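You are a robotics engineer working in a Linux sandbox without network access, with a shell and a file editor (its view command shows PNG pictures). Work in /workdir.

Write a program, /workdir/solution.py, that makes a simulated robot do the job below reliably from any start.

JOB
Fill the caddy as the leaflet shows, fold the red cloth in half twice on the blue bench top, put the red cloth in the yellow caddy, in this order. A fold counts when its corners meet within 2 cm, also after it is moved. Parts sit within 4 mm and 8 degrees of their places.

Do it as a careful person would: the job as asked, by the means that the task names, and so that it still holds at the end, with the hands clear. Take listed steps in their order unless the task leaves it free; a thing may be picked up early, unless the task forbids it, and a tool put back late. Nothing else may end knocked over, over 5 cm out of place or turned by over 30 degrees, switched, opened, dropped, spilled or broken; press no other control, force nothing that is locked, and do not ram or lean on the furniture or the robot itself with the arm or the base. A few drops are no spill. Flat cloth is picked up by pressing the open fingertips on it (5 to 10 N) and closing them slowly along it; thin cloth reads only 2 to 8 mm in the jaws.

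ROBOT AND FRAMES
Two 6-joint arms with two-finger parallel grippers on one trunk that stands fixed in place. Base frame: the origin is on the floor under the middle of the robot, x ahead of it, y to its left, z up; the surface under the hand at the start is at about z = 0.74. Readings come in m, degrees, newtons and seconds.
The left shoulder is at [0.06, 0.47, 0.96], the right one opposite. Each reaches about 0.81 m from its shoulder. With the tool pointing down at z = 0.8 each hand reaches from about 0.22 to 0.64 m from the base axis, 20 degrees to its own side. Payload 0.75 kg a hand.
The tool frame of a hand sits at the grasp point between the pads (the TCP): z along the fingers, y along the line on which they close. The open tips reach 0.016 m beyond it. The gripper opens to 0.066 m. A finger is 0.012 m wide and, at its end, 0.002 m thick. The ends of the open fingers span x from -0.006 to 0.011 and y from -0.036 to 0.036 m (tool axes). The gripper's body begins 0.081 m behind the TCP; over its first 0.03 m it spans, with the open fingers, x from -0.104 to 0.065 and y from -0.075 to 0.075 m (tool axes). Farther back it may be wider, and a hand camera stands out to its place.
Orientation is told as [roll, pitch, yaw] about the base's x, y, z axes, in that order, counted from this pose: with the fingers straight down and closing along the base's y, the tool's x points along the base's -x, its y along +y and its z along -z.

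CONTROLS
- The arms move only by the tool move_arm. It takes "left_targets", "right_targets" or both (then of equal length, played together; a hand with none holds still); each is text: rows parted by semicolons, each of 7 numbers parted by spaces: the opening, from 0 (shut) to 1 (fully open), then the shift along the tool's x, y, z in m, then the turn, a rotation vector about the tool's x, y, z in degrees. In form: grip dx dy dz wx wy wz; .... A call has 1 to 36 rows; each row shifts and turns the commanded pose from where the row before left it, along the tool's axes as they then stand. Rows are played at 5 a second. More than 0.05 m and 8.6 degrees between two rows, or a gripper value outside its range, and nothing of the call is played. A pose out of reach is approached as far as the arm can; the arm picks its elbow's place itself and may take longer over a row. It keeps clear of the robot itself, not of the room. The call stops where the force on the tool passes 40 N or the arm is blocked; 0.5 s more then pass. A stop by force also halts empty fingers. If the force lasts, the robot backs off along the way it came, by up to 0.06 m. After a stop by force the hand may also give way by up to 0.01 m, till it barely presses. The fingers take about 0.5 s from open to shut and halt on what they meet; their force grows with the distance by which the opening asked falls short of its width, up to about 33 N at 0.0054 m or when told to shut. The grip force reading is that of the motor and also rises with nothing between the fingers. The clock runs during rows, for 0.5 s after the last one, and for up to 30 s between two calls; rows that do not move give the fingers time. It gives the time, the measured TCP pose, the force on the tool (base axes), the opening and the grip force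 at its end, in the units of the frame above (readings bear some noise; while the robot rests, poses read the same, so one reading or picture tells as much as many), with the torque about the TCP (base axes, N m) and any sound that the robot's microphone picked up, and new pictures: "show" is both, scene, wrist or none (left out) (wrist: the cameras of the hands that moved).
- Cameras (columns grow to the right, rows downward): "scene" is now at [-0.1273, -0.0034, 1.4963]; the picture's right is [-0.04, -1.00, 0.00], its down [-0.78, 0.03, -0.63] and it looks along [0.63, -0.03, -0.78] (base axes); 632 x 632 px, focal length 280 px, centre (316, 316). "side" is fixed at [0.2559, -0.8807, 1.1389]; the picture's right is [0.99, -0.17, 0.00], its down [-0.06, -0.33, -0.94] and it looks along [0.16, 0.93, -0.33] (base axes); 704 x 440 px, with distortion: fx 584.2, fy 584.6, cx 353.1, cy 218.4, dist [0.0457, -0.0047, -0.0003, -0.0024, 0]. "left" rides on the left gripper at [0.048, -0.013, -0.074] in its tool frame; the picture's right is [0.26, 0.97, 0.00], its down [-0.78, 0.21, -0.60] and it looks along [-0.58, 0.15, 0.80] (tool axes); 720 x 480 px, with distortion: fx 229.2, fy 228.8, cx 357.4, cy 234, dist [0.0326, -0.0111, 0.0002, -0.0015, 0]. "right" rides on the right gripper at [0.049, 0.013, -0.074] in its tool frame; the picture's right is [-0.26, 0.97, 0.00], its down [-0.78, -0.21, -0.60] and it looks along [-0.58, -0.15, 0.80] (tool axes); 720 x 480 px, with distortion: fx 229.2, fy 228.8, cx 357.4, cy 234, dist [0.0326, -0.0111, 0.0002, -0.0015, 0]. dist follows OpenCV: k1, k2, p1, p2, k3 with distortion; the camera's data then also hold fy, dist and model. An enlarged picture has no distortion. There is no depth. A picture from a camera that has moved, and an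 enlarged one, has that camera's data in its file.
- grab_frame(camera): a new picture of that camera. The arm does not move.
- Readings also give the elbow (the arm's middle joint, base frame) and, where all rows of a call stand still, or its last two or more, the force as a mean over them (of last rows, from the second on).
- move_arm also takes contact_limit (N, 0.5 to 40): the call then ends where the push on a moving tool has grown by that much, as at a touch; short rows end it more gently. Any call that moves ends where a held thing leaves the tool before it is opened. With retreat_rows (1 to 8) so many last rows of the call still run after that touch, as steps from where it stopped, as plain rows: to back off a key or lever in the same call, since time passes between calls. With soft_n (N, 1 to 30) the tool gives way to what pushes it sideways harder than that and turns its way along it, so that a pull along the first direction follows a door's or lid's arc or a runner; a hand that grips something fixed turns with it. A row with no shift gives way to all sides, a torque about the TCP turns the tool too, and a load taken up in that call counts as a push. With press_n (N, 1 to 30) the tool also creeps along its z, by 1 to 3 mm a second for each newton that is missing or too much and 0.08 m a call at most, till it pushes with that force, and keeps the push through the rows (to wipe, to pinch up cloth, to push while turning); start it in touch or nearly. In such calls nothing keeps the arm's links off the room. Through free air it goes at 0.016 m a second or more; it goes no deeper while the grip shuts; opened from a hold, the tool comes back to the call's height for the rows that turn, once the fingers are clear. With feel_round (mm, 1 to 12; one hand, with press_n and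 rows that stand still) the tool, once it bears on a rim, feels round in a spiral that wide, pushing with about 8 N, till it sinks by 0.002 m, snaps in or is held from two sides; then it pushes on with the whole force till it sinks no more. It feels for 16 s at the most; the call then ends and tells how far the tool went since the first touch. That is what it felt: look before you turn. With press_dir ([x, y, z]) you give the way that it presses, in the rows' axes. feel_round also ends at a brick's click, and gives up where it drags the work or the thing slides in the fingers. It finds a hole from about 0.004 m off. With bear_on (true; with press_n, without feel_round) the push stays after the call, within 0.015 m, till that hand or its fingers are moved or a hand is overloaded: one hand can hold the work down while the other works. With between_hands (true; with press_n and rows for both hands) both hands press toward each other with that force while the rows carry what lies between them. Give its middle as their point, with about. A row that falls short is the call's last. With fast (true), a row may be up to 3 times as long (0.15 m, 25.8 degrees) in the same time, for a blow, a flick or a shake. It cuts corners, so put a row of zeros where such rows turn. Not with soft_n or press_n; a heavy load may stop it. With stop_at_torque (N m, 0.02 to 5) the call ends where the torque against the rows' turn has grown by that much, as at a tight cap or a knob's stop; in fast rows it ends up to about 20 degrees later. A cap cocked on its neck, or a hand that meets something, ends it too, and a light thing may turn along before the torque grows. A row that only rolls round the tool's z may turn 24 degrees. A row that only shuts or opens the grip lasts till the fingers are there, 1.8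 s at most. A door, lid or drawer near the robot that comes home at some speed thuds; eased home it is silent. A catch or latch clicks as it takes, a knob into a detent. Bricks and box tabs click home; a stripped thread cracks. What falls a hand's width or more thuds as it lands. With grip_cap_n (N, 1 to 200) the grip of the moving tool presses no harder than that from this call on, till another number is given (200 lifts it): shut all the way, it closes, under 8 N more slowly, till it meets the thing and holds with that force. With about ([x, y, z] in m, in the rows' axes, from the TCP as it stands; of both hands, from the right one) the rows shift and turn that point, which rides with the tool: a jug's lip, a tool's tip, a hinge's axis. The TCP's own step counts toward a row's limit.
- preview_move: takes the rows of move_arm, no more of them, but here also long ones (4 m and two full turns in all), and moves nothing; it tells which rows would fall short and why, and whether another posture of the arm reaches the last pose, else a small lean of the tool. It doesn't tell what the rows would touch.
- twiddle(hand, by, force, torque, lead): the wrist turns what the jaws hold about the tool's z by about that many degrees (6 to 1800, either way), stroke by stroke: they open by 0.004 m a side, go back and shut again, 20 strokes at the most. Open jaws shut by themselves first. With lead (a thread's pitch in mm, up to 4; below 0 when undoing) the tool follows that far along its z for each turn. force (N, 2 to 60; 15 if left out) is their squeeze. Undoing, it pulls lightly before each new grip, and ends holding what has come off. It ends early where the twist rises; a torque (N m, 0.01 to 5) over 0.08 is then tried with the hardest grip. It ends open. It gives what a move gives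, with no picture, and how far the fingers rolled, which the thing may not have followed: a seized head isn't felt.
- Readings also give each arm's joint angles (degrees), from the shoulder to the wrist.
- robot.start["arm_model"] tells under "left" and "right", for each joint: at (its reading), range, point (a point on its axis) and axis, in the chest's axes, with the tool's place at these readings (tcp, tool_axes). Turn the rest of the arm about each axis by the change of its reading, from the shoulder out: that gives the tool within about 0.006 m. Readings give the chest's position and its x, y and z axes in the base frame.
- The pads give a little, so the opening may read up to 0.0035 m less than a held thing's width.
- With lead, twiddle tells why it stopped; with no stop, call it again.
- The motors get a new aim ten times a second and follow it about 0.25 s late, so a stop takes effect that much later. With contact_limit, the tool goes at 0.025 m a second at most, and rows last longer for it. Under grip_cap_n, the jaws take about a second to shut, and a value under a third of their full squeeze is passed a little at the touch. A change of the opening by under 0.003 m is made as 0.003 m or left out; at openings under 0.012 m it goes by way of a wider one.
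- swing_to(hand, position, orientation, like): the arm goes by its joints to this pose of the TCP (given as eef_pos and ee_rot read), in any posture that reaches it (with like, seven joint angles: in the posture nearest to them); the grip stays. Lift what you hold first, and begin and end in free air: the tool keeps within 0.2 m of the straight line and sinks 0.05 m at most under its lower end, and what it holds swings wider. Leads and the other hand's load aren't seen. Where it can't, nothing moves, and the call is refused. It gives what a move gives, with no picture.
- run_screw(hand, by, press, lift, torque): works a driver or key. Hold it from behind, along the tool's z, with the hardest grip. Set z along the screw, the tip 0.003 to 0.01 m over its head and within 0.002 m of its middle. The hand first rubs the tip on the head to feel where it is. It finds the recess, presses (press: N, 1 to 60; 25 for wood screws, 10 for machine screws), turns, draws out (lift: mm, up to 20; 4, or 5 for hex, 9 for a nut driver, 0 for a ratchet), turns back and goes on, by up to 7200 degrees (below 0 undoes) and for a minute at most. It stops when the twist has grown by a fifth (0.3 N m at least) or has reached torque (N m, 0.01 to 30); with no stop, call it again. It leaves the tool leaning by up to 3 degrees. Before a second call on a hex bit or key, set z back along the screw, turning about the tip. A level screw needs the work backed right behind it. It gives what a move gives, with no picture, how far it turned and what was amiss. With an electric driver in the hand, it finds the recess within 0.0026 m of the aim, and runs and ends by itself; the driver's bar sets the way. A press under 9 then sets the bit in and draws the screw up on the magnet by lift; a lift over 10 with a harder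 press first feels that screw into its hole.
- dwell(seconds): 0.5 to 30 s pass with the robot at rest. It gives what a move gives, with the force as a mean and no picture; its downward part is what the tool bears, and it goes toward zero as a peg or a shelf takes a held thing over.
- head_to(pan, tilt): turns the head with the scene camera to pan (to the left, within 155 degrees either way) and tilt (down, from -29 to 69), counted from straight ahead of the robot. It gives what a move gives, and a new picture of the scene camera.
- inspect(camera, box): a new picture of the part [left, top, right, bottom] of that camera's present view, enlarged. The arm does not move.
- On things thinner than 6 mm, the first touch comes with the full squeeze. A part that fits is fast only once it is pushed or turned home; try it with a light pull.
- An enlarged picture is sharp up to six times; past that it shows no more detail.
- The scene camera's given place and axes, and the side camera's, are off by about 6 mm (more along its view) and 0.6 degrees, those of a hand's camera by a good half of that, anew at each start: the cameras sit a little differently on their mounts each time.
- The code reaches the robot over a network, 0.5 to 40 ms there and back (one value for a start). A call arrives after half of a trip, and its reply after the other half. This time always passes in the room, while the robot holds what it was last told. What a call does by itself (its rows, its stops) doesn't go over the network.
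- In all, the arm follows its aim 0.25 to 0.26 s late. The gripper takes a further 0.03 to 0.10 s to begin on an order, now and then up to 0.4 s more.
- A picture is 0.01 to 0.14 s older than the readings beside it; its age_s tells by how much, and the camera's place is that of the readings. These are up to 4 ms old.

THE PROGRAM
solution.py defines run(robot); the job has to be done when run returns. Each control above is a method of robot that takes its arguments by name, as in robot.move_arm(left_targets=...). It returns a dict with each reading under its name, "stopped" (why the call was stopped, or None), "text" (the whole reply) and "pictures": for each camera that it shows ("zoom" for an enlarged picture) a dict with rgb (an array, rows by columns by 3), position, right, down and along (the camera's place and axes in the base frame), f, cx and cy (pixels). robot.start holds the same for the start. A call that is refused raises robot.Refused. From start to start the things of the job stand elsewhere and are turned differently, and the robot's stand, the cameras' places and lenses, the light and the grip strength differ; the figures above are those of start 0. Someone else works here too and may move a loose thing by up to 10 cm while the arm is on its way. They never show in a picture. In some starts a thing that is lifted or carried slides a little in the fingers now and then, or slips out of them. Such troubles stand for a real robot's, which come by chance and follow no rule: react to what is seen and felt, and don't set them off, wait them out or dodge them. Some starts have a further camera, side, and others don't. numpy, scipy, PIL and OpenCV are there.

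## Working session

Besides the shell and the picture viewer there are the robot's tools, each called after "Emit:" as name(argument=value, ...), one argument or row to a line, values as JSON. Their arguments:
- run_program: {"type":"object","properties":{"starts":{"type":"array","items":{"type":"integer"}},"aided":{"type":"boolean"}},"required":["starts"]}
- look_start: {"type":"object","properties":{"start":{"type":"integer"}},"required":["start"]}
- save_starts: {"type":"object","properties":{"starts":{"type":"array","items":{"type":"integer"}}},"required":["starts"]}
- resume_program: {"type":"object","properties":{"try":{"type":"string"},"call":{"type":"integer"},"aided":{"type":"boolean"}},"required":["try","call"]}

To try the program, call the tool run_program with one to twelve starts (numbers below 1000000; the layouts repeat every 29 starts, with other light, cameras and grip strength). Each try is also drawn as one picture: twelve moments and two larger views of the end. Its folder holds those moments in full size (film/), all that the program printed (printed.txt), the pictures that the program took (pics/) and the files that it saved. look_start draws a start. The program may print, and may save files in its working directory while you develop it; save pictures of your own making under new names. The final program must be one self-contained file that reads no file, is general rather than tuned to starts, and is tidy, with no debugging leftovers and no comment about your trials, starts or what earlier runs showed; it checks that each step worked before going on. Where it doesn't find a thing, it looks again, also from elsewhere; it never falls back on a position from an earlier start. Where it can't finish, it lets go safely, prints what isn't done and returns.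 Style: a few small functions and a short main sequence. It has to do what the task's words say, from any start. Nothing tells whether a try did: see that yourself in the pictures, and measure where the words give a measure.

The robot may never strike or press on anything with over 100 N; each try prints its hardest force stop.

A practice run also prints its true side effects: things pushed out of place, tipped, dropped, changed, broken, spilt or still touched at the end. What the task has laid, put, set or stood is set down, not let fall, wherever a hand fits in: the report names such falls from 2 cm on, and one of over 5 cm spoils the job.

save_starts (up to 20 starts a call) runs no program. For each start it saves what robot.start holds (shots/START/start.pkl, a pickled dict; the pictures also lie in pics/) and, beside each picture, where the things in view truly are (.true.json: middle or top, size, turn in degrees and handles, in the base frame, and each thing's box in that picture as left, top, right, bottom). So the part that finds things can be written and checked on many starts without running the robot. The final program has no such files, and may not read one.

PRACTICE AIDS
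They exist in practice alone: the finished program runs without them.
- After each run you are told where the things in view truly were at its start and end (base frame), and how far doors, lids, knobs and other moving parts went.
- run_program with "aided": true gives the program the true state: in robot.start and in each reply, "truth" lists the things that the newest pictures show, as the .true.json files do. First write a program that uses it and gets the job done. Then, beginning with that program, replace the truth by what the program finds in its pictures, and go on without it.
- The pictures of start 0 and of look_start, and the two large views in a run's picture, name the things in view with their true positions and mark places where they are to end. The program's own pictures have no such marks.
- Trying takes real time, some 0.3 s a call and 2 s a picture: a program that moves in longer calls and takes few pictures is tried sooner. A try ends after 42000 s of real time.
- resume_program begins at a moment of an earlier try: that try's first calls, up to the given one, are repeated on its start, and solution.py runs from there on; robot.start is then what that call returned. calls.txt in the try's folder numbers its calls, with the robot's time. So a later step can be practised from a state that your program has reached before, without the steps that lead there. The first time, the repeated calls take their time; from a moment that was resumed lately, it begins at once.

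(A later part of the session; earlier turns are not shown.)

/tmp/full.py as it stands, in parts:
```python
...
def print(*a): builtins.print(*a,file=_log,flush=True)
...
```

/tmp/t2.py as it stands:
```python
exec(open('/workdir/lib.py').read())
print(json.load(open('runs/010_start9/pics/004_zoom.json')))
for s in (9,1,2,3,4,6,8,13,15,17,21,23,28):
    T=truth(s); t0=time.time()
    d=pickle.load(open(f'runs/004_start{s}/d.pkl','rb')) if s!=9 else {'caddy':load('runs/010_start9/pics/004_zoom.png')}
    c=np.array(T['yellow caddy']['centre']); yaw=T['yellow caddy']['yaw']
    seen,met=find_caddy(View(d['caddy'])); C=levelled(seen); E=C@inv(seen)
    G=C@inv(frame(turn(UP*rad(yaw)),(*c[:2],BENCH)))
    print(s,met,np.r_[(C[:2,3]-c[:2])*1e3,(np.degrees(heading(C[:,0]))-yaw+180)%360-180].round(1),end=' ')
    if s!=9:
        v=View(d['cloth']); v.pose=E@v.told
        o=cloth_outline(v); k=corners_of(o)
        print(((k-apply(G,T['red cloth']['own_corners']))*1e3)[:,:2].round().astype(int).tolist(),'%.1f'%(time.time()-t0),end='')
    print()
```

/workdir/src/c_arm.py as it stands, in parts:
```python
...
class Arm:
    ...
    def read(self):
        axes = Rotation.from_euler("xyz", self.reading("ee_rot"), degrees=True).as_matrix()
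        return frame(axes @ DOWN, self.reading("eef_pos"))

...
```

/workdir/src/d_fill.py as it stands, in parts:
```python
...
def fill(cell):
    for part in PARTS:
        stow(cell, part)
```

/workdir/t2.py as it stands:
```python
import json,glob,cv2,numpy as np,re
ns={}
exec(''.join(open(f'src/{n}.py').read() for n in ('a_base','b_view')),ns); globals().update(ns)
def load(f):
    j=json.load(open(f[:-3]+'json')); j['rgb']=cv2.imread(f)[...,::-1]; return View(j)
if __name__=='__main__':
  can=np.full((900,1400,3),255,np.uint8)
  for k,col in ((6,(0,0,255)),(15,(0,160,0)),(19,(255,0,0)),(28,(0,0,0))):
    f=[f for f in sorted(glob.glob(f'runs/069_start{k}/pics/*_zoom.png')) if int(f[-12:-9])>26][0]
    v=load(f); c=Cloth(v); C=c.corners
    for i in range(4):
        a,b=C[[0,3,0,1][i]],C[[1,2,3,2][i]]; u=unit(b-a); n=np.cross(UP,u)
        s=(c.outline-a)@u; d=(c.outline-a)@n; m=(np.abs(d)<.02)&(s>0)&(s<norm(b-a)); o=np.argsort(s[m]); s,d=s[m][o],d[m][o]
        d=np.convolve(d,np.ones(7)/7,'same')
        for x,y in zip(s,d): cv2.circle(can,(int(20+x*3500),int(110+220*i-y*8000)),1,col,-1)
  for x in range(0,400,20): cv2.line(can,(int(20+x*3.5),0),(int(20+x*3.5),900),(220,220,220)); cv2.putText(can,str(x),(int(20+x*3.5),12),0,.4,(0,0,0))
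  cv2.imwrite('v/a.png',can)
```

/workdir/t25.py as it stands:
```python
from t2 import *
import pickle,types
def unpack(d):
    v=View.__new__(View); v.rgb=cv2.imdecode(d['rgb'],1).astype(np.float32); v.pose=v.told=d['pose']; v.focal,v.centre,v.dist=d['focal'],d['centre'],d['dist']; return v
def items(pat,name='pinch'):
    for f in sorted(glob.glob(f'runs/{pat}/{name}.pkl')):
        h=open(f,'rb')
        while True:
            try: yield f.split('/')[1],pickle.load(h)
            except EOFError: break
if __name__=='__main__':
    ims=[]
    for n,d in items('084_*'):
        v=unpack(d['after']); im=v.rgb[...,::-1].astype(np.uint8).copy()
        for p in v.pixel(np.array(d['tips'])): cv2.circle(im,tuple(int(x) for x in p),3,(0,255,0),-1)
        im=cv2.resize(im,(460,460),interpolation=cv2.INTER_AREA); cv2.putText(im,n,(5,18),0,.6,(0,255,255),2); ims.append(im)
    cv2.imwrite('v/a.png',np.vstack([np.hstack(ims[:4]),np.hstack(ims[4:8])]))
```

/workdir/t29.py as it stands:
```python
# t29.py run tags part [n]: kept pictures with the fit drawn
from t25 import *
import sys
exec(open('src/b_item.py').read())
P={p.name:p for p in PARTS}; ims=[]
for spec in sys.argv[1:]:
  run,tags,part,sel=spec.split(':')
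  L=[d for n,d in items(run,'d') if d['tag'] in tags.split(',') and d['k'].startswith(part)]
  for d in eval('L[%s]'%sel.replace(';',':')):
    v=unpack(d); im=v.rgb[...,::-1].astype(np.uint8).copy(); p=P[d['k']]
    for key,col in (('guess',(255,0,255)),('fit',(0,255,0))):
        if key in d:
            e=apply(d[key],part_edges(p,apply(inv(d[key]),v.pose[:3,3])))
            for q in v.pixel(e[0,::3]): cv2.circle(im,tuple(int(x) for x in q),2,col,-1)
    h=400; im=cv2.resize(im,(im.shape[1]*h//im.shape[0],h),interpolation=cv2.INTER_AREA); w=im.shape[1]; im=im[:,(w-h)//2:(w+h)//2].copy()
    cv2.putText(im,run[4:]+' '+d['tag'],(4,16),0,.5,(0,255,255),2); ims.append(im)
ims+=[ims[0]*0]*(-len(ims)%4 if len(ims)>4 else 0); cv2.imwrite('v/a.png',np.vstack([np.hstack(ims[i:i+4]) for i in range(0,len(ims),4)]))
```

View /workdir/v/a.png

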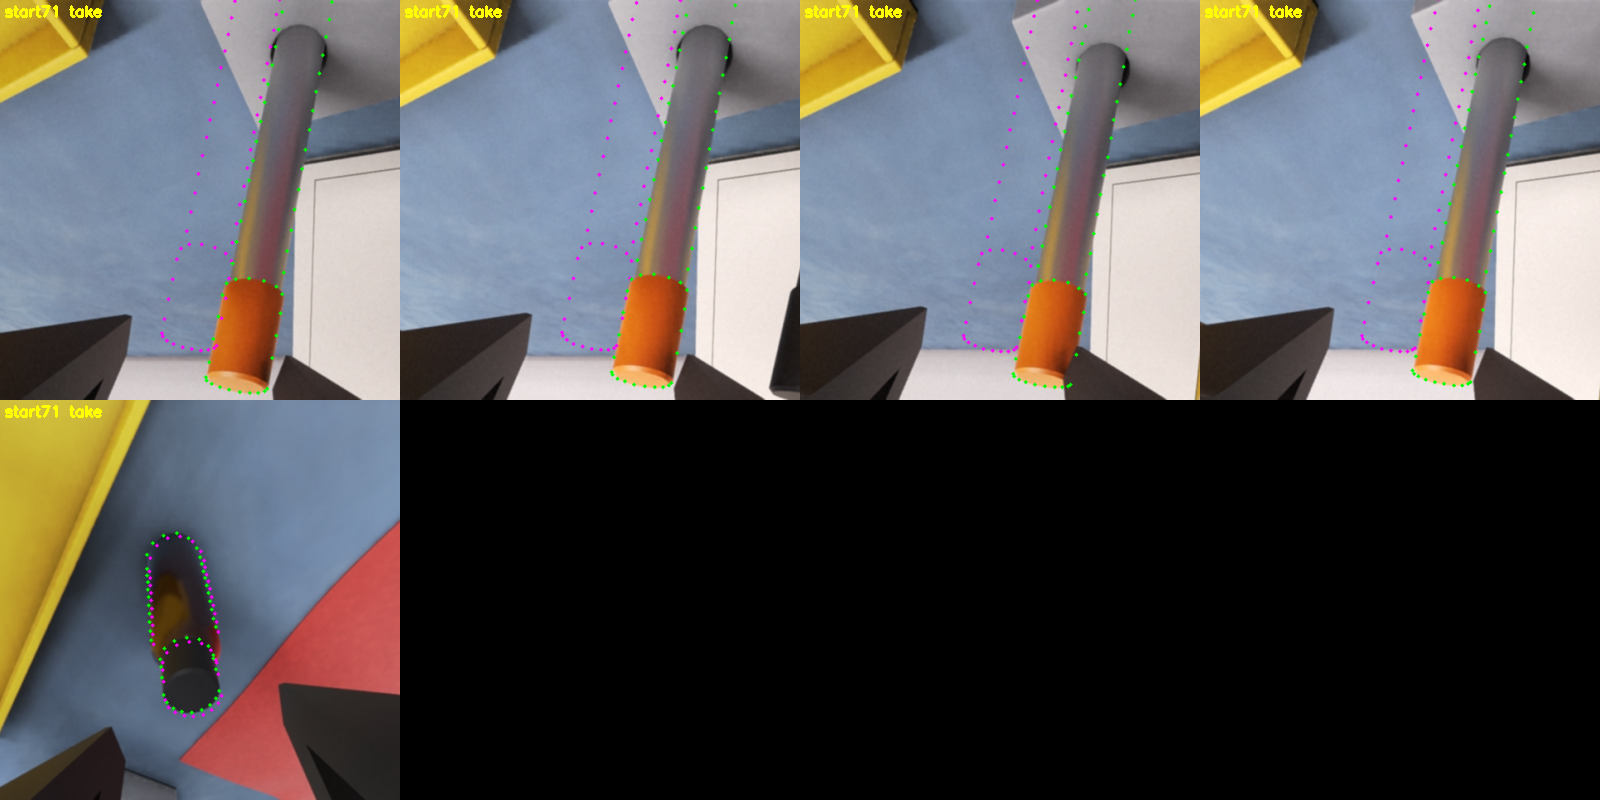

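```bash
cd /workdir; for d in runs/094_* runs/088_*; do echo -n "${d#runs/} L$(( ${d##*start} % 29 )) "; grep -m4 '^calib left' $d/log.txt | sed 's/calib left //; s/\[//; s/\]//' | awk '{printf "%d:(%.0f %.0f %.0f) ",$1,$2,$3,$4}'; echo -n ' R ';  grep -m4 '^calib right' $d/log.txt | sed 's/calib right //; s/\[//; s/\]//' | awk '{printf "%d:%.0f ",$1,sqrt($2*$2+$3*$3+$4*$4)}'; echo; done; python3 - <<'E'
import pickle,glob,numpy as np
np.set_printoptions(precision=1,suppress=True,linewidth=170)
for f in sorted(glob.glob('runs/094_*/fill.pkl')):
    s=pickle.load(open(f,'rb'))
    for e in s['errors']: print(f[9:16],np.degrees(e[0][:6]),e[0][6:9]*1e3,np.degrees(e[0][9:12]),e[0][12:15]*1e3,np.degrees(e[0][15]).round(1))
E
```

```text
094_start58 L0 180:(-0 20 5) 117:(-2 3 7) 139:(8 2 -10) 261:(4 -22 -2)  R 275:11 305:3 295:2 309:1 
094_start59 L1 169:(7 -7 -10) 299:(2 -6 10) 281:(-1 -1 -1) 317:(1 -1 -1)  R 295:11 319:4 277:3 280:2 
094_start60 L2 260:(11 1 -6) 288:(7 0 3) 309:(10 -0 3) 321:(0 -0 0)  R 266:10 309:4 207:1 228:1 
094_start61 L3 185:(5 5 -2) 299:(7 -1 -0) 315:(8 4 -3) 306:(3 -2 -1)  R 254:6 316:4 210:5 238:3 
094_start63 L5 213:(10 -4 -2) 253:(6 0 -1) 275:(6 -2 3) 279:(2 1 -0)  R 210:23 294:5 234:1 200:3 
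094_start64 L6 220:(2 -4 -2) 158:(8 -4 -2) 228:(-8 -6 1) 274:(-3 -3 -7)  R 247:9 164:6 193:4 224:6 
094_start65 L7 165:(-6 -6 2) 142:(0 3 -2) 149:(-2 -0 -1) 231:(5 5 1)  R 254:5 262:2 290:1 303:3 
094_start66 L8 213:(-7 -1 -2) 268:(2 1 2) 261:(2 0 1) 255:(-2 -1 -1)  R 292:6 311:1 262:2 285:1 
094_start68 L10 207:(-3 13 4) 131:(1 2 -8) 146:(-0 -8 6) 265:(-3 -21 -2)  R 288:13 300:2 294:3 312:1 
094_start71 L13 218:(-5 25 6) 125:(4 3 -10) 171:(4 -12 7) 273:(1 -16 -1)  R 258:1 286:2 295:2 305:1 
094_start75 L17 197:(-11 -6 9) 174:(-2 4 -3) 187:(5 4 -6) 247:(-0 -0 -1)  R 288:8 299:3 292:3 309:2 
094_start78 L20 197:(-10 5 1) 281:(2 2 3) 304:(-1 -2 -0) 265:(-1 0 1)  R 298:6 305:3 282:1 284:1 
088_start59 L1 160:(0 0 0) 299:(0 0 0) 285:(0 0 0) 317:(0 0 0)  R 289:0 318:0 278:0 284:0 
088_start64 L6 219:(0 0 0) 166:(0 0 0) 186:(0 0 0) 276:(0 0 0)  R 247:0 167:0 192:0 227:0 
088_start67 L9 210:(0 0 0) 273:(0 0 0) 292:(0 0 0) 297:(0 0 0)  R 277:0 313:0 269:0 302:0 
start58 [-0.5  0.4 -3.6 -1.2  4.9 -4.8] [ 3.8 -9.   5.9] [-1.1  0.2  0.2] [-11.7   6.7   1.9] 0.7
start58 [-0.2 -0.   0.2  1.8  2.1  1.2] [ 0.3  0.3 -4.1] [ 0.1 -0.1 -0. ] [14.9 -4.6  0.8] -0.2
start60 [-0.3  0.2 -0.2  2.5  2.7 -1.5] [ 3.3 -2.   1.8] [-0.1  0.   0. ] [18.4 -3.3 -0.2] 0.2
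start60 [-0.   0.1 -0.5  2.  -2.3 -2.9] [-0.9 -0.1 -0.3] [-0.   0.2  0.1] [  0.9 -13.2  -0. ] -0.0
start64 [ 0.4 -0.6 -1.1 -2.6 -0.2 -0.3] [ 1.  -3.3 11.6] [-0.2  0.2  0.1] [-4.5  0.2 -4.1] -0.3
start64 [ 0.5  0.2 -0.4  0.8  1.3  1.1] [-1.7 -0.7 -0.5] [ 0.  -0.1  0. ] [14.6 -3.4  0.2] 0.5
start65 [ 0.1 -0.1 -0.  -1.7 -1.  -0.6] [-1.2  0.9  0.3] [ 0.1 -0.3 -0.2] [-6.2 -0.1 -0.2] -0.1
start65 [-0.4  0.  -0.7  3.5 -3.3  1.2] [-0.6 -0.9 -0.8] [-0.1 -0.   0. ] [-9.5 -1.5 -0.5] -0.5
```

```bash
cd /workdir; ls runs/094_start71/pics | head -20; python3 - <<'E'
import cv2,glob,numpy as np
fs=sorted(glob.glob('/workdir/runs/094_start71/pics/*.png'))
print([f.split('/')[-1] for f in fs[:14]])
fs=[f for f in fs if 'left' in f or 'zoom' in f][1:7]
ims=[cv2.resize(cv2.imread(f),(480,320)) for f in fs]
cv2.imwrite('/workdir/v/a.png',np.vstack([np.hstack(ims[:3]),np.hstack(ims[3:6])]))
E
```

```text
000_left.json
000_left.png
000_right.json
000_right.png
000_scene.json
000_scene.png
000_side.json
000_side.png
003_scene.json
003_scene.png
004_zoom.json
004_zoom.png
006_left.json
006_left.png
009_zoom.json
009_zoom.png
011_zoom.json
011_zoom.png
013_zoom.json
013_zoom.png
['000_left.png', '000_right.png', '000_scene.png', '000_side.png', '003_scene.png', '004_zoom.png', '006_left.png', '009_zoom.png', '011_zoom.png', '013_zoom.png', '017_right.png', '019_zoom.png', '021_zoom.png', '024_zoom.png']
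```

View /workdir/v/a.png

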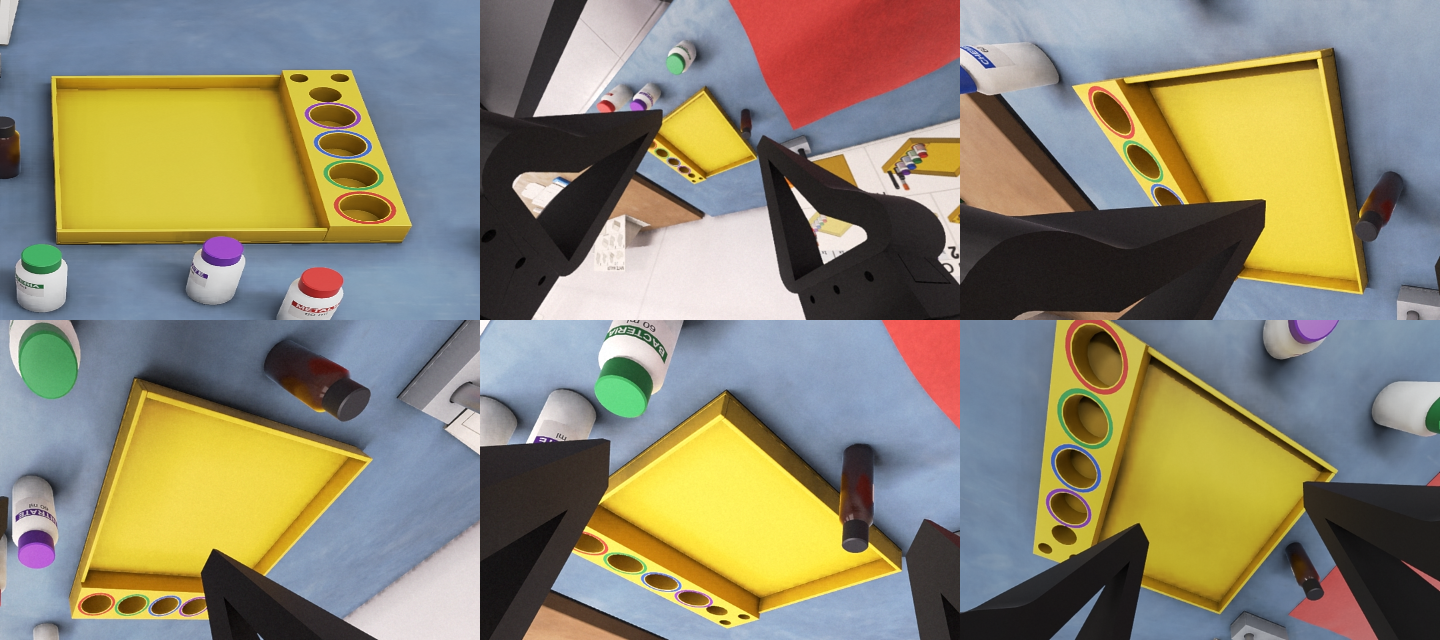

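```bash
cd /workdir; grep -v '^cand\|^over\|^calib' runs/094_start66/log.txt | sed -n '/take thermometer right/,$p' | sed 's/  */ /g' | cut -c1-130 | awk '/low/{n++; if(n%3)next} {print}' | head -70
```

```text
take thermometer right 0.91 [ 2.7 -2.6 1.4 0.1 -0.6 0. ]
shut r t 239.4 [ 0.362 -0.184 0.858] [-0.7 0.5 -1.6 -0. -0.3 -0.3] F [-0.2, -2.0, 2.6] gap 0.0138 20.3
held 1 0.68 0.53 [ 3.2 2.5 -4.1 0.3 -1.1 -0. ] [ 20.4 7.7 4.6 3.6 -11.9 -0.1] foot [ -3.3 -1. 116.5]
hole 131 [-1.3 1.1 0.7 -0. -0.1 0.1]
held 0 0.64 0.54 [-0.3 -0.2 -0.2 -0.1 0.2 -0. ] [ 21.8 6.2 -11.1 3.1 -11.4 0.1] foot [ -2.9 -0.9 116.7]
hole 120 [-1.3 1. 0.2 -0. -0. 0.1]
held 0 0.68 0.45 [-0.3 0. 0.1 0. 0.1 -0. ] [20.8 5.6 5. 2.1 -9.4 -0. ] foot [ -2.7 -0.7 116.6]
hole 116 [-1.8 1.4 0.6 -0.2 -0.2 -0. ]
 low [-1.3 -0.2 33.3] 0.002 0.9 [0.0, -1.3, 3.7]
 low [-0.2 0.5 30.7] 0 0.2 [-5.2, -0.9, 1.5]
 low [-0.3 -0.9 29.9] 0 1.1 [1.4, -0.2, 2.4]
 low [ 0.9 0. 29.8] 0.002 2.7 [2.6, -0.2, 7.8]
 low [ 1. 0.4 27.2] 0.002 5.1 [2.0, 0.1, 8.6]
left thermometer 27.2
held 1 0.66 0.7 [ 3.5 1.4 3.1 -1.2 0.5 -0. ] [ 32.2 11.6 5.2 3.6 -13. -0.2] foot [ -6.2 -1.9 113.5]
hole 126 [-2.2 1.3 0.1 -0.1 -0.2 -0. ]
held 0 0.64 0.47 [-0.2 -0. -0.8 -0.2 0.5 0. ] [ 32.3 11.9 -11.4 6.1 -14.2 0. ] foot [ -6. -1.8 114.3]
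hole 113 [-1.4 1.4 0.5 -0.1 -0. 0. ]
held 1 0.5 0.53 [ 0.8 0.3 -2.2 -0.3 0.8 0. ] [19. 3.8 16.1 1.7 -9.5 -0.1] foot [ -6.7 -2. 116.5]
hole 111 [-1.4 1.2 0.5 -0.1 -0.1 -0. ]
 low [-0. -0.1 40.8] 0.002 2.0 [17.6, 3.6, 0.0]
 low [-0.5 -0.4 37.8] 0.002 1.8 [18.0, 4.0, 1.4]
 low [-0.5 0.4 35.1] 0.002 2.0 [9.4, 2.1, -1.9]
 low [ 1.6 -0.2 32.3] 0.002 1.8 [12.8, 3.6, -0.8]
 low [-1.1 0.3 31.1] 0 1.3 [7.8, 1.1, -1.9]
 low [-0.8 -0.1 29.8] 0 0.2 [11.9, 1.6, -0.6]
 low [ 1.6 -0.1 29. ] 0.002 1.2 [8.4, 2.3, -3.1]
 low [-0.8 0.1 29.1] 0.002 2.0 [10.2, 1.6, -0.8]
 low [ 2. 0.2 29.4] 0.002 3.6 [12.4, 2.0, -0.3]
 low [ 0.2 0.4 27.7] 0.002 3.9 [9.5, 0.9, -0.1]
left thermometer 27.7
held 0 0.55 0.62 [ 0.4 0.5 -2.2 -0.2 0.9 0. ] [ 22.9 8.4 27.7 4.2 -12.4 -0. ] foot [ -6.7 -1.7 116.5]
hole 121 [-1.1 1.4 0.7 -0.1 0.1 0.1]
held 2 0.49 0.53 [ 0.9 0.7 -1.5 0.1 0.4 -0. ] [ 19.4 1.9 4.4 1.4 -10.7 -0. ] foot [ -7.8 -1.7 118. ]
hole 109 [-0.8 1.8 0.5 -0.3 0.1 -0.1]
held 2 0.57 0.54 [-3.6 -1.2 1.5 -0.3 1. 0. ] [ 18.3 1. 3.9 0.9 -10. -0.1] foot [ -3.2 -0.3 114.8]
hole 108 [-0.2 1.6 0.6 -0.2 0.2 -0.1]
 low [ 1.1 1.1 36.6] 0.002 2.1 [-2.3, 0.0, 2.4]
 low [ 1.2 1.5 32. ] 0 0.0 [0.9, -0.6, 2.1]
 low [-2.9 -0.2 31.5] 0 0.0 [-10.7, -2.8, -0.8]
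 low [-0.7 -0.1 31.2] 0 0.0 [-4.4, -0.4, 0.8]
 low [ 1.5 -0.5 31.5] 0 0.5 [-14.8, -3.6, -2.3]
 low [ 0.1 -0.7 30.8] 0 0.0 [-0.9, 0.0, 0.0]
 low [-1.2 0.4 30.1] 0 0.1 [0.6, -0.8, 0.7]
 low [ 1.7 1.2 28.5] 0.002 2.7 [7.1, 0.8, 3.3]
 low [ 0.6 0.3 25.5] 0.002 4.7 [0.2, -1.3, 2.3]
left thermometer 25.5
held 2 0.54 0.46 [-0.1 0.4 -1.3 -0.2 0.6 -0. ] [ 30.9 11.6 2.4 7.2 -16.4 -0.1] foot [ -6.8 -1.3 117.8]
hole 124 [-1.6 1. 0.8 -0. -0.1 0. ]
held 2 0.52 0.44 [-5.1 -1.5 2.5 -0. 1.3 -0. ] [ 32.9 11.8 -3.2 7. -16.5 0. ] foot [ -2.1 0.8 115. ]
hole 106 [-0.7 2. 1. -0.3 0.2 -0.1]
held 2 0.45 0.58 [-4.3 -3.6 1.4 -1.7 1.4 0. ] [ 20.1 2.5 4.5 1.7 -11. 0. ] foot [ -1.1 -1.7 114.9]
hole 113 [-1. 1.5 0.6 -0.3 0.1 -0. ]
 low [ 0.4 0.4 35.9] 0.002 0.5 [2.8, 0.9, 2.5]
 low [ 0.9 1.5 30.3] 0 0.0 [6.4, 1.3, 6.0]
 low [-1.5 -0.9 29.6] 0 0.0 [-2.5, -1.2, 1.0]
 low [ 1.2 1. 29.6] 0 0.1 [9.8, 0.8, 5.3]
 low [ 0.1 -0.1 29.3] 0 0.0 [6.0, 1.2, 5.4]
 low [-0.7 0.3 28.6] 0.002 4.9 [10.1, 1.9, 9.3]
left thermometer 28.6
the thermometer doesn't go into its hole; trying again
held 8 0.47 0.46 [ 5.1 2.8 0. 0.6 -1.2 0. ] [ 6. 3.4 -13.9 -0.1 -0.4 -0. ] foot [-29.5 -13.7 111.6]
held scene 9 0.53 0.73 [-1.5 -3.8 -1.3 -1.6 0.3 0. ] [ -3.6 -3.6 -11.2 -1.1 -1.1 0. ] foot [-26.1 -15.8 113.2]
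held scene 10 0.71 0.74 [ 0.6 -0.6 -0.4 -0.3 -1.7 -0. ] [-14. -0.1 13.5 -0.1 2.9 -0. ] foot [-26.3 -16.3 123.6]
 low [ 0.6 -0. 30.6] 0.002 0.7 [-10.7, -0.3, 1.1]
 low [ 0. -0.3 28.3] 0.002 1.5 [-8.5, -1.1, 1.2]
 low [-2.5 0.4 24.4] 0.002 0.6 [-12.7, 0.1, -1.2]
STOP 361.2 stopped in row 1 (right hand): the held thing left the tool; the commanded pose is now the measured one
TEXT 361.2 heard: thud
 "solution.py", line 1073, in recover
```

```bash
cd /workdir; grep -v '^cand\|^over\|^calib\|low' runs/094_start75/log.txt | sed -n '/loc spirit/,$p' | sed 's/  */ /g' | cut -c1-140 | head -90
```

```text
loc spirit [ 0.479 -0.019 0.74 ] (array([ 0.5, 4. , -0.8]), -76, 0)
plan right [ 0.535 -0.3 0.745] [15. 50. 60.]
take spirit right 0.73 [-0.3 -2.4 -2.1 0.7 0. -0. ]
shut r t 176.9 [ 0.484 -0.021 0.828] [ 4.3 0.3 0.8 0.3 -0.5 -0.5] F [4.7, 4.4, 5.4] gap 0.0178 22.1
held 0 0.69 0.76 [ 0.5 -1.3 1.6 0.2 0.4 -0. ] [ 5.4 1.3 2. 2.2 -3.3 0. ] foot [27.9 2.8 84.2]
hole 106 [-0.2 1.5 3.6 -0.2 0. 0.2]
held 0 0.62 0.74 [-0.3 -0.2 0. -0.2 0.3 0. ] [ 5.4 2.9 0.5 2.3 -4.1 0.1] foot [28.3 3. 84. ]
hole 93 [-0. 1.6 2.4 -0.1 0.1 0. ]
held 4 0.75 0.68 [-1.7 -0.8 -0.3 -0.7 1.5 0. ] [ 0.8 0.6 0.2 0.5 -0.7 0. ] foot [24. 1.4 85.2]
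hole 74 [-1.9 2.1 1.4 -0.1 -0.8 -0.2]
left spirit 28.3
held 3 0.75 0.76 [-0.2 -0.2 0.2 -0.1 0. 0. ] [ 0.2 0. 0.3 0.1 -0.4 -0. ] foot [24.3 1.4 85. ]
hole 102 [-0.7 1.9 0.7 -0.1 -0. -0. ]
held 2 0.66 0.83 [-1.2 -0.6 0.2 -0.3 0.8 0. ] [ 0.8 0.6 0.3 0.6 -0.8 0. ] foot [25.4 2. 84.5]
hole 95 [-0.3 1.3 2.2 -0. -0. 0. ]
held 3 0.71 0.7 [ 0.4 0.1 -0.4 -0.1 -0.1 0. ] [ 1.4 0.7 0.1 0.5 -1.1 0. ] foot [23. 0.9 85.4]
hole 77 [-1.2 2.5 1.3 -0.4 -0.5 -0.1]
left spirit 27.8
held 4 0.76 0.73 [-1.2 -2. 0.6 -1.2 0.6 0. ] [ 6.2 1.9 1.1 1.6 -5. 0.1] foot [25.1 0.5 84.3]
hole 107 [ 0.1 1.6 0.1 -0. 0.1 -0.1]
held 2 0.7 0.8 [-3.2 -1.2 -0.3 -0.9 2.2 -0. ] [ 1.7 1.5 -0.5 1.1 -1.2 0. ] foot [28. 2.2 83.9]
hole 96 [-0.3 1.4 2. -0. -0. 0. ]
held 2 0.75 0.78 [ 2.6 2.1 -0.7 1.4 -1.8 0. ] [ 2.9 2.3 -0.4 1.6 -2.1 0. ] foot [22. -0.1 85.7]
hole 89 [-0.9 2. 1.8 -0.2 -0.4 -0.1]
left spirit 28.2
held 2 0.67 0.75 [-2.2 -0.9 -0.9 -1. 1.8 -0. ] [ 1.6 1.4 -0.7 0.9 -1.1 0. ] foot [27.3 1.6 84.8]
hole 104 [-0.3 1.7 0.9 -0.1 -0.1 0. ]
held 1 0.6 0.69 [ 3.2 1.9 -0.1 1.3 -2. -0. ] [ 5.2 3.2 0.7 2.6 -4. 0.1] foot [24. 0.4 85.8]
hole 95 [ 0.3 1.8 3. -0.2 0.1 0. ]
held 1 0.73 0.75 [ 2.8 2.2 -0.8 1.3 -1.8 0. ] [ 3.6 2.7 -0.4 1.9 -2.6 0. ] foot [21.9 -0.2 85.9]
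hole 90 [-0.7 1.9 2.2 -0.2 -0.4 -0.1]
left spirit 27.6
the spirit doesn't go into its hole; trying again
held 1 0.73 0.74 [ 0.3 0.9 0.2 0.7 -0.4 -0. ] [ 1.8 2. 0.8 1.8 -1.9 0. ] foot [23.1 0.7 85.8]
held scene 0 0.69 0.72 [ 3.1 -3.2 3.9 -0.6 0.3 0. ] [ 6.5 -2.3 0.8 -0.2 0.3 -0. ] foot [22.7 -3.6 81.9]
held scene 1 0.67 0.69 [-1.1 -0.2 1.6 -0.1 -0.6 0. ] [ 4.7 1. -4.2 0.3 0.1 0. ] foot [23.1 -2.9 80.2]
stood spirit (array([-3.4, 0.7, -0.5]), -38, 1)
seated spirit [0.] (array([-8.7, 99.9, 4.5]), -128, 0)
seated spirit [0.] (array([-8.7, 99.9, 4.5]), -128, 0)
seated spirit [0.] (array([-8.7, 99.9, 4.5]), -128, 0)
loc spirit [ 0.545 -0.401 0.739] (array([ 1.7, -1.6, -1.3]), -38, 0)
plan right [ 0.535 -0.3 0.745] [ 0. 10. 330.]
take spirit right 0.72 [-1.3 4.6 -1.9 -0.3 -1.1 -0. ]
shut r t 292.4 [ 0.542 -0.396 0.823] [-1.9 0.5 -3.5 -0.1 0.6 -0.2] F [-2.7, -0.5, 4.1] gap 0.0162 24.4
held 0 0.69 0.51 [ 0.8 3.6 1.4 -0.2 -0.2 -0. ] [11.3 0.9 5.2 -2.1 -9.4 -0. ] foot [-4.1 1.9 84. ]
hole 115 [-1.5 -6. 1.3 0.1 -0.1 -0. ]
held 0 0.67 0.63 [ 0.1 0. -0.2 -0. 0.1 -0. ] [ 2.1 -0.3 0.5 -0.2 -1.8 -0. ] foot [-4.2 1.9 84.2]
hole 107 [-2.3 -6.5 0.5 0.2 -0.2 -0. ]
held 0 0.62 0.59 [-0.1 0.1 -0.1 0.1 0.1 -0. ] [-4.7 1.5 0.2 1. 3.4 0. ] foot [-4.2 2. 84.3]
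hole 96 [-2.2 -6.7 0.7 0.2 -0.3 -0. ]
left spirit 0.6
seated spirit [0.98] (array([-0. , 0. , 0.5]), -92, 0)
loc thermometer [0.61 0.02 0.744] (array([ 3.4, 2.4, -0.2]), 180, 0)
plan left [ 0.28 -0.12 0.74] [ 42. 320. 290.]
take thermometer left 0.72 [-2.4 -3.3 1.5 -0.4 -0.9 0. ]
STOP 328.9 stopped in row 3 (left hand): the force on the tool passed its limit at 40 N (the readings are from after the stop); the commande
stopped in row 3 (left hand): the force on the tool passed its limit at 40 N (the readings are from after the stop); the commanded pose is n
loc thermometer [0.61 0.02 0.744] (array([ 3.5, 3.3, -0.3]), 180, 0)
plan left [ 0.28 -0.12 0.74] [ 42. 320. 290.]
take thermometer left 0.76 [-4.3 -2.1 1.5 0.5 0.3 -0. ]
shut l t 342.9 [0.608 0.015 0.861] [ 0.6 -1.2 0.2 0. -0.4 -0.5] F [-12.8, 10.6, 0.5] gap 0.0139 20.2
held 6 0.59 0.7 [ 5.1 1.9 0.3 2.6 -2.4 0. ] [20.9 -9.4 -1.2 -1.2 -8. 0.1] foot [77.9 5. 84.5]
held scene 4 0.29 0.29 [ 4.6 3.1 -3.2 1.6 -1.7 0. ] [ 4. 2.9 -2.2 -0.9 -1.4 -0. ] foot [78.8 10.5 87.6]
held scene 4 0.29 0.28 [ 3.3 3.5 -2. 2.1 -0.8 0. ] [ 28.8 -3.4 -6. -2.5 -13.4 -0.1] foot [78.9 9.9 85.9]
stood thermometer (array([-3.3, -1.4, -0.5]), -152, 4)
loc thermometer [ 0.282 -0.117 0.745] (array([-2.9, 3.4, 5.6]), -152, 0)
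plan right [ 0.565 -0.282 0.745] [ 0. 60. 0.]
take thermometer right 0.86 [ 3.3 -6.1 0.9 0.4 -0.6 0. ]
shut r t 376.1 [ 0.287 -0.124 0.858] [ 1.8 -1. -2.1 0.1 -0.4 -0.3] F [2.1, 5.2, 8.1] gap 0.0131 22.7
STOP 378.2 stopped in row 5 (right hand): the held thing left the tool; the commanded pose is now the measured one
stopped in row 5 (right hand): the held thing left the tool; the commanded pose is now the measured one; trying again
seated thermometer [0.] (array([ 279.2, -161.5, 5.5]), 115, 0)
seated thermometer [0.] (array([ 279.2, -161.5, 5.5]), 115, 0)
seated thermometer [0.] (array([ 279.2, -161.5, 5.5]), 115, 0)
loc thermometer [ 0.283 -0.117 0.744] (array([-2.5, 3.4, 4.4]), -155, 0)
plan right [ 0.565 -0.282 0.745] [ 0. 60. 0.]
take thermometer right 0.83 [ 2.3 -5.9 3.4 0.4 -0.6 0. ]
shut r t 404.4 [ 0.284 -0.125 0.858] [-0.8 -2.2 -3.4 -0.4 -0. -0.4] F [-0.6, -2.0, 3.1] gap 0.0118 20.3
held 3 0.62 0.78 [ 2. 7.4 -6. 1.5 -1.1 -0. ] [ 20.8 23.3 -3. 9.1 -10.2 0.1] foot [-10. 2.1 116.5]
hole 122 [-0.3 -3.5 2. 0. 0. 0. ]
held 10 0.7 0.66 [ 0.3 0.3 -0.9 -0.1 0.1 -0. ] [ 0.8 1.4 -24.5 1.1 -0.5 0. ] foot [-33.8 -6.1 114.2]
hole 61 [ 0.4 -3.1 -0.7 -0.1 -0.3 -0.1]
held 10 0.64 0.64 [ 0.9 1.3 1.4 0.9 -0.7 0. ] [ 2.5 4.1 -20. 3.1 -1.8 0. ] foot [-35.1 -6.1 112.5]
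hole 69 [ 0.1 -3.9 0. 0.1 0.3 -0.1]
left thermometer 28.1
held 8 0.73 0.72 [ 3. 4.7 0.2 2.1 -1.3 -0. ] [ 3.3 5. 0.8 2.4 -1.5 0. ] foot [-38.5 -6.2 111.9]
hole 64 [-0. -3.2 -2.3 0.3 0.3 -0.2]
held 10 0.72 0.66 [ 0. -0.1 -0.7 -0.3 0.1 0. ] [ 23.5 27. 17.8 15.2 -13.1 -0.1] foot [-38.7 -6.3 112.6]
hole 38 [-1. -3.2 0.1 0. -0.2 -0.1]
the hole for the thermometer isn't in sight; trying again
```

```bash
cd /workdir; grep -l feel_round src/*.py src_old/*.py | head; python3 - <<'E'
import glob,re,collections
for pat in ('runs/094_*','runs/08*_*','runs/0[3-7]*_*'):
  C=collections.defaultdict(collections.Counter); 
  for d in glob.glob(pat):
    try: L=open(d+'/log.txt').read().split('\n')
    except: continue
    n=collections.Counter()
    for l in L:
        m=re.match(r'left (\w+) (-?[\d.]+)',l)
        if m:
            k=m[1] if m[1] in('spirit','thermometer','marker') else 'bottle'; n[m[1]]+=1
            if float(m[2])<12: C[k][n[m[1]]]+=1; n[m[1]]=0
    for k,v in n.items():
        if v: C[k if k in('spirit','thermometer','marker') else 'bottle']['x']+=1
  print(pat,{k:dict(v) for k,v in C.items()})
E
cat runs/094_start66/calls.txt | sed -n '1,3p'; ls runs/094_start66; cat runs/094_start66/printed.txt | tail -5
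```

```text
runs/094_* {'bottle': {1: 43, 3: 1, 4: 1, 2: 2}, 'spirit': {1: 6, 2: 3, 5: 1}, 'thermometer': {1: 6, 'x': 1, 2: 1}, 'marker': {1: 3, 2: 1}}
runs/08*_* {'bottle': {3: 1, 1: 10, 2: 1}, 'spirit': {4: 1, 1: 2}, 'thermometer': {1: 1, 3: 1}, 'marker': {1: 1}}
runs/0[3-7]*_* {'bottle': {1: 7}, 'spirit': {1: 1}, 'thermometer': {1: 1}}
1 1.3 s swing_to
2 3.3 s swing_to
3 4.3 s head_to
calls.txt
d.pkl
film
film.png
log.txt
pics
printed.txt
solution.py
```

```bash
cd /workdir; python3 t29.py '094_start66:held:therm:3;7' '094_start75:held:spirit:0;4'
```

```text
(no output)
```

View /workdir/v/a.png

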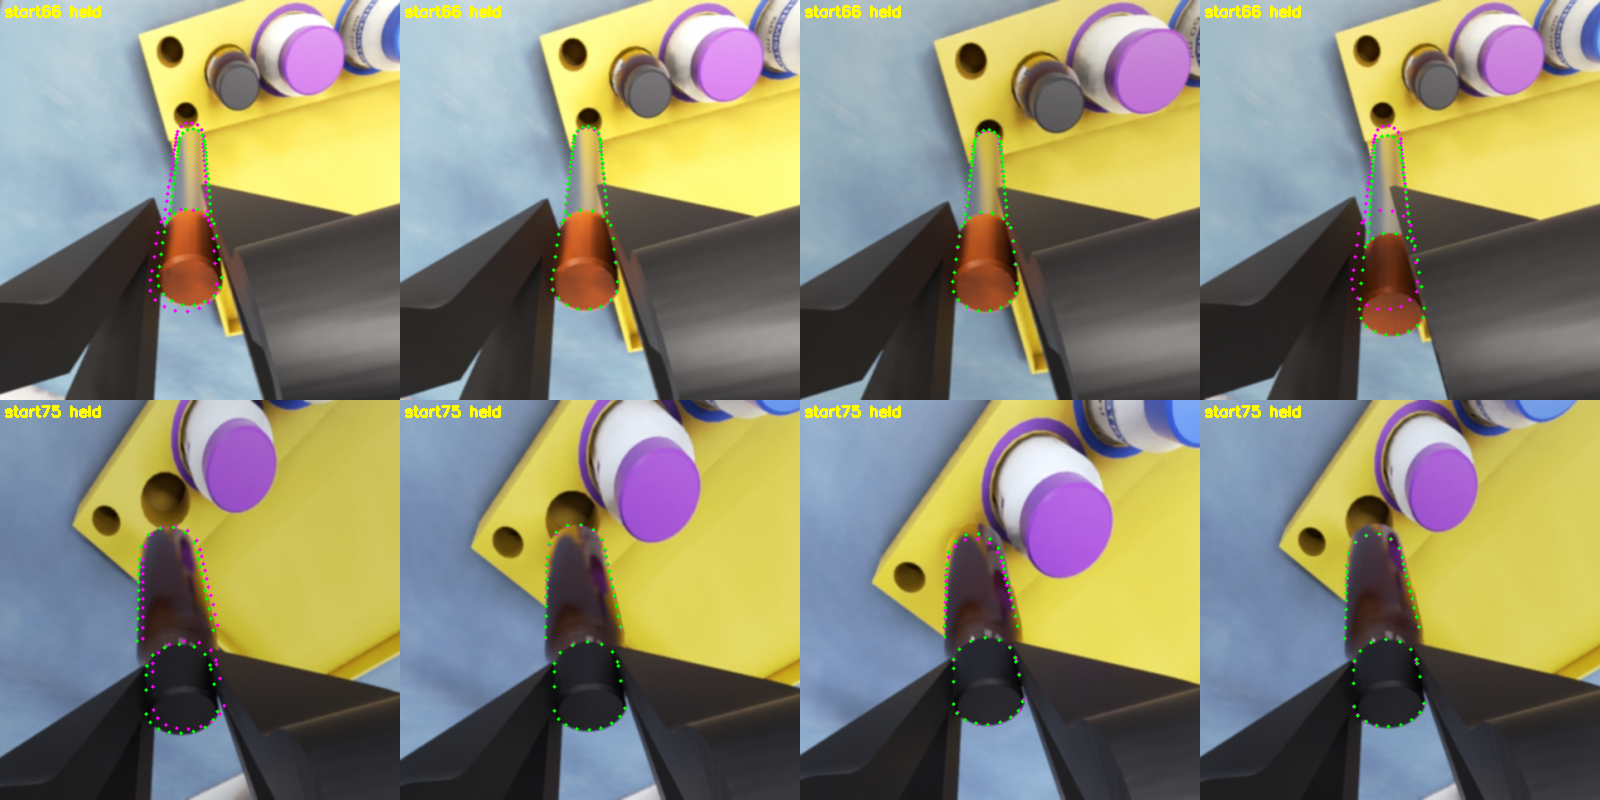

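```bash
cd /workdir; grep -v '^cand\|^over\|^calib\|low' runs/094_start63/log.txt | sed -n '/loc red/,$p' | sed 's/  */ /g' | cut -c1-140 | head -14; grep '^cand marker' runs/094_start61/log.txt runs/094_start75/log.txt;  python3 t29.py '094_start63:held:red:0;3' '094_start61:cand:marker:0;2' '094_start75:cand:marker:0;2' '094_start59:held:therm:0;1'; grep -B6 -A3 STOP runs/094_start59/log.txt | cut -c1-150 | head -20
```

```text
loc red [ 0.44 -0.069 0.739] (array([ 2.1, -0.2, -0.8]), 105, 0)
plan right [ 0.638 -0.176 0.745] [25. 50. 50.]
take red right 0.93 [ 0.1 2. 1.2 0.2 -0.3 -0. ]
shut r t 169.0 [ 0.443 -0.065 0.828] [ 3. 1.4 0.1 0.3 -0.6 -0.4] F [-0.6, -1.6, 2.9] gap 0.0255 23.6
held 2 0.93 0.92 [1.4 0.1 2.2 1.6 0.1 0. ] [1.4 0.1 2.1 1.6 0.1 0. ] foot [39.6 0.6 75.9]
hole 27 [-1.4 0.6 -0.5 0.5 -0.1 0.3]
the hole for the red isn't in sight; trying again
held 0 0.93 0.93 [ 0.1 -0. 0.1 -0. -0.1 -0. ] [ 0.1 -0. 0. -0. -0.1 -0. ] foot [39.5 0.5 75.8]
held scene 0 0.81 0.82 [-1.2 0.8 2.8 -0.5 0.1 0. ] [-0.4 1. 2. -0.3 0.1 -0. ] foot [38.5 1.9 73.2]
held scene 1 0.83 0.82 [-0.3 -0. 0.1 0. 0.3 -0. ] [ 1.4 0.4 -1.5 0.2 0.1 0. ] foot [38.7 2.1 73.1]
stood red (array([-2.7, 0.8, -0.5]), 137, 0)
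seated red [0.] (array([ 35.4, 125.6, 0.5]), -142, 0)
seated red [0.] (array([ 35.4, 125.6, 0.5]), -142, 0)
seated red [0.] (array([ 35.4, 125.6, 0.5]), -142, 0)
runs/094_start61/log.txt:cand marker 0.62 0.29 True [0.619 0.073 0.74 ]
runs/094_start61/log.txt:cand marker 0.5 0.62 False [0.761 0.082 0.742]
runs/094_start75/log.txt:cand marker 0.77 0.28 True [0.62  0.074 0.743]
runs/094_start75/log.txt:cand marker 0.47 0.64 False [0.747 0.09  0.759]
over 239 0.6
cand red 0.94 0.99 True [ 0.313 -0.323  0.741]
loc red [ 0.313 -0.323  0.741] (array([-0.4,  0.8,  1.3]), -160, 0)
plan right [ 0.391 -0.171  0.745] [ 0. 30. 40.]
take red right 0.95 [ 1.8  0.1 -3.2 -0.1 -0.2  0. ]
shut r t 138.1 [ 0.315 -0.321  0.823] [-0.9  1.  -1.4 -0.3  0.   0.2] F [-3.7, -1.3, 4.6] gap 0.0293 22.3
STOP 139.0 stopped in row 2 (right hand): the force on the tool passed its limit at 40 N (the readings are from after the stop); the commanded pose is
stopped in row 2 (right hand): the force on the tool passed its limit at 40 N (the readings are from after the stop); the commanded pose is now the me
held  0 0.87 0.65 [ 0.3  0.5 -1.4 -0.4 -0.4  0. ] [ 4.3  0.2 -0.7 -0.6 -3.8 -0. ] foot [ 0.3 -1.  87. ]
held scene 1 0.7 0.75 [ 0.  -2.1 -1.2 -1.6 -1.4  0. ] [ 3.3 -4.3 -4.7 -6.3 -8.3 -0. ] foot [ 1.3 -2.8 88.2]
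```

View /workdir/v/a.png

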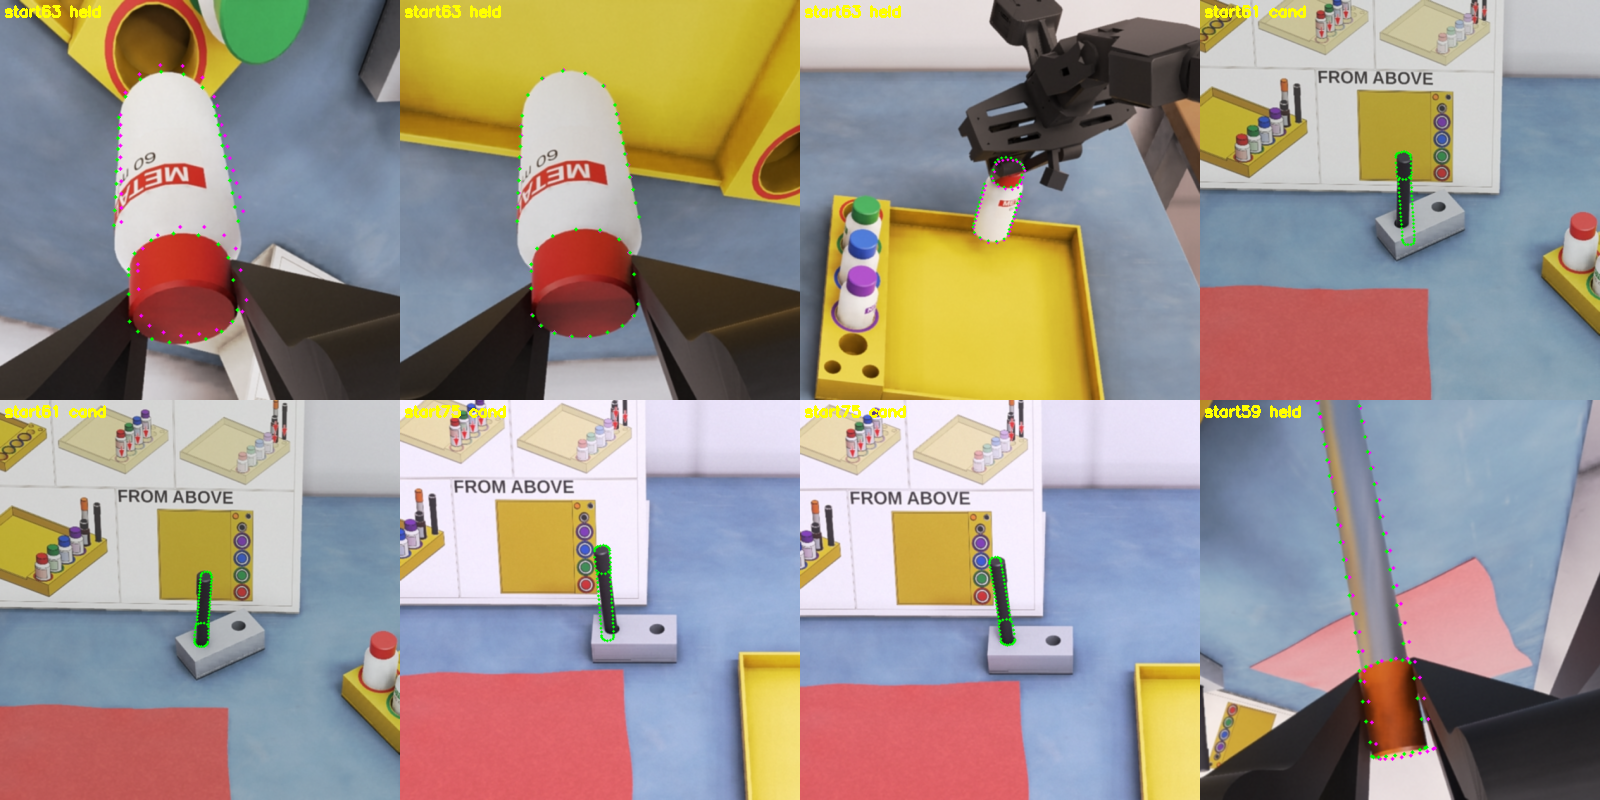

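```bash
cd /workdir; python3 - <<'E'
from t25 import *
L=[d for n,d in items('094_start75','d') if d['tag']=='held']
print(L[-1]['truth']); print(L[14]['truth'])
E
cat t25.py | head -30; cat rq.py | head -30; cat ed.py
```

```text
{'name': 'thermometer case', 'centre': [0.564, -0.282, 0.847], 'size': [0.016, 0.016, 0.125], 'yaw': 174.0, 'tilt': 0, 'foot_top_z': [0.784, 0.909]}
{'name': 'small spirit bottle', 'centre': [0.532, -0.303, 0.831], 'size': [0.025, 0.025, 0.089], 'yaw': 177.0, 'tilt': 4, 'foot_top_z': [0.785, 0.877]}
from t2 import *
import pickle,types
def unpack(d):
    v=View.__new__(View); v.rgb=cv2.imdecode(d['rgb'],1).astype(np.float32); v.pose=v.told=d['pose']; v.focal,v.centre,v.dist=d['focal'],d['centre'],d['dist']; return v
def items(pat,name='pinch'):
    for f in sorted(glob.glob(f'runs/{pat}/{name}.pkl')):
        h=open(f,'rb')
        while True:
            try: yield f.split('/')[1],pickle.load(h)
            except EOFError: break
if __name__=='__main__':
    ims=[]
    for n,d in items('084_*'):
        v=unpack(d['after']); im=v.rgb[...,::-1].astype(np.uint8).copy()
        for p in v.pixel(np.array(d['tips'])): cv2.circle(im,tuple(int(x) for x in p),3,(0,255,0),-1)
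        im=cv2.resize(im,(460,460),interpolation=cv2.INTER_AREA); cv2.putText(im,n,(5,18),0,.6,(0,255,255),2); ims.append(im)
    cv2.imwrite('v/a.png',np.vstack([np.hstack(ims[:4]),np.hstack(ims[4:8])]))
# rq.py 'do' run:save[:V] ... : write the queue and tell the calls to resume from
import sys,os,glob
jobs=[]
for spec in sys.argv[2:]:
    name,save,*v=spec.split(':',2)
    t=[float(l.split()[2]) for l in open(f'runs/{name}/log.txt') if l.startswith(f'SAVE {save} ')][0]
    c=[l.split()[0] for l in open(f'runs/{name}/calls.txt') if l[0].isdigit() and 'swing_to' in l and abs(float(l.split()[1])-t)<.11]
    print(name,'call',c[-1]); jobs.append((name,dict(file=save,do=sys.argv[1],V=eval('dict(%s)'%''.join(v)))))
open('queue.txt','w').write(repr(jobs))
for f in glob.glob('q/*'): os.remove(f)
def sub(f,a,b,n=1):
    f=f'/workdir/src/{f}.py'; s=open(f).read(); assert s.count(a)>=1,(f,a); open(f,'w').write(s.replace(a,b,n))
def cut(f,a,b,new):
    f=f'/workdir/src/{f}.py'; s=open(f).read(); i=s.index(a); j=s.index(b,i+1) if b else len(s); open(f,'w').write(s[:i]+new+s[j:])
```

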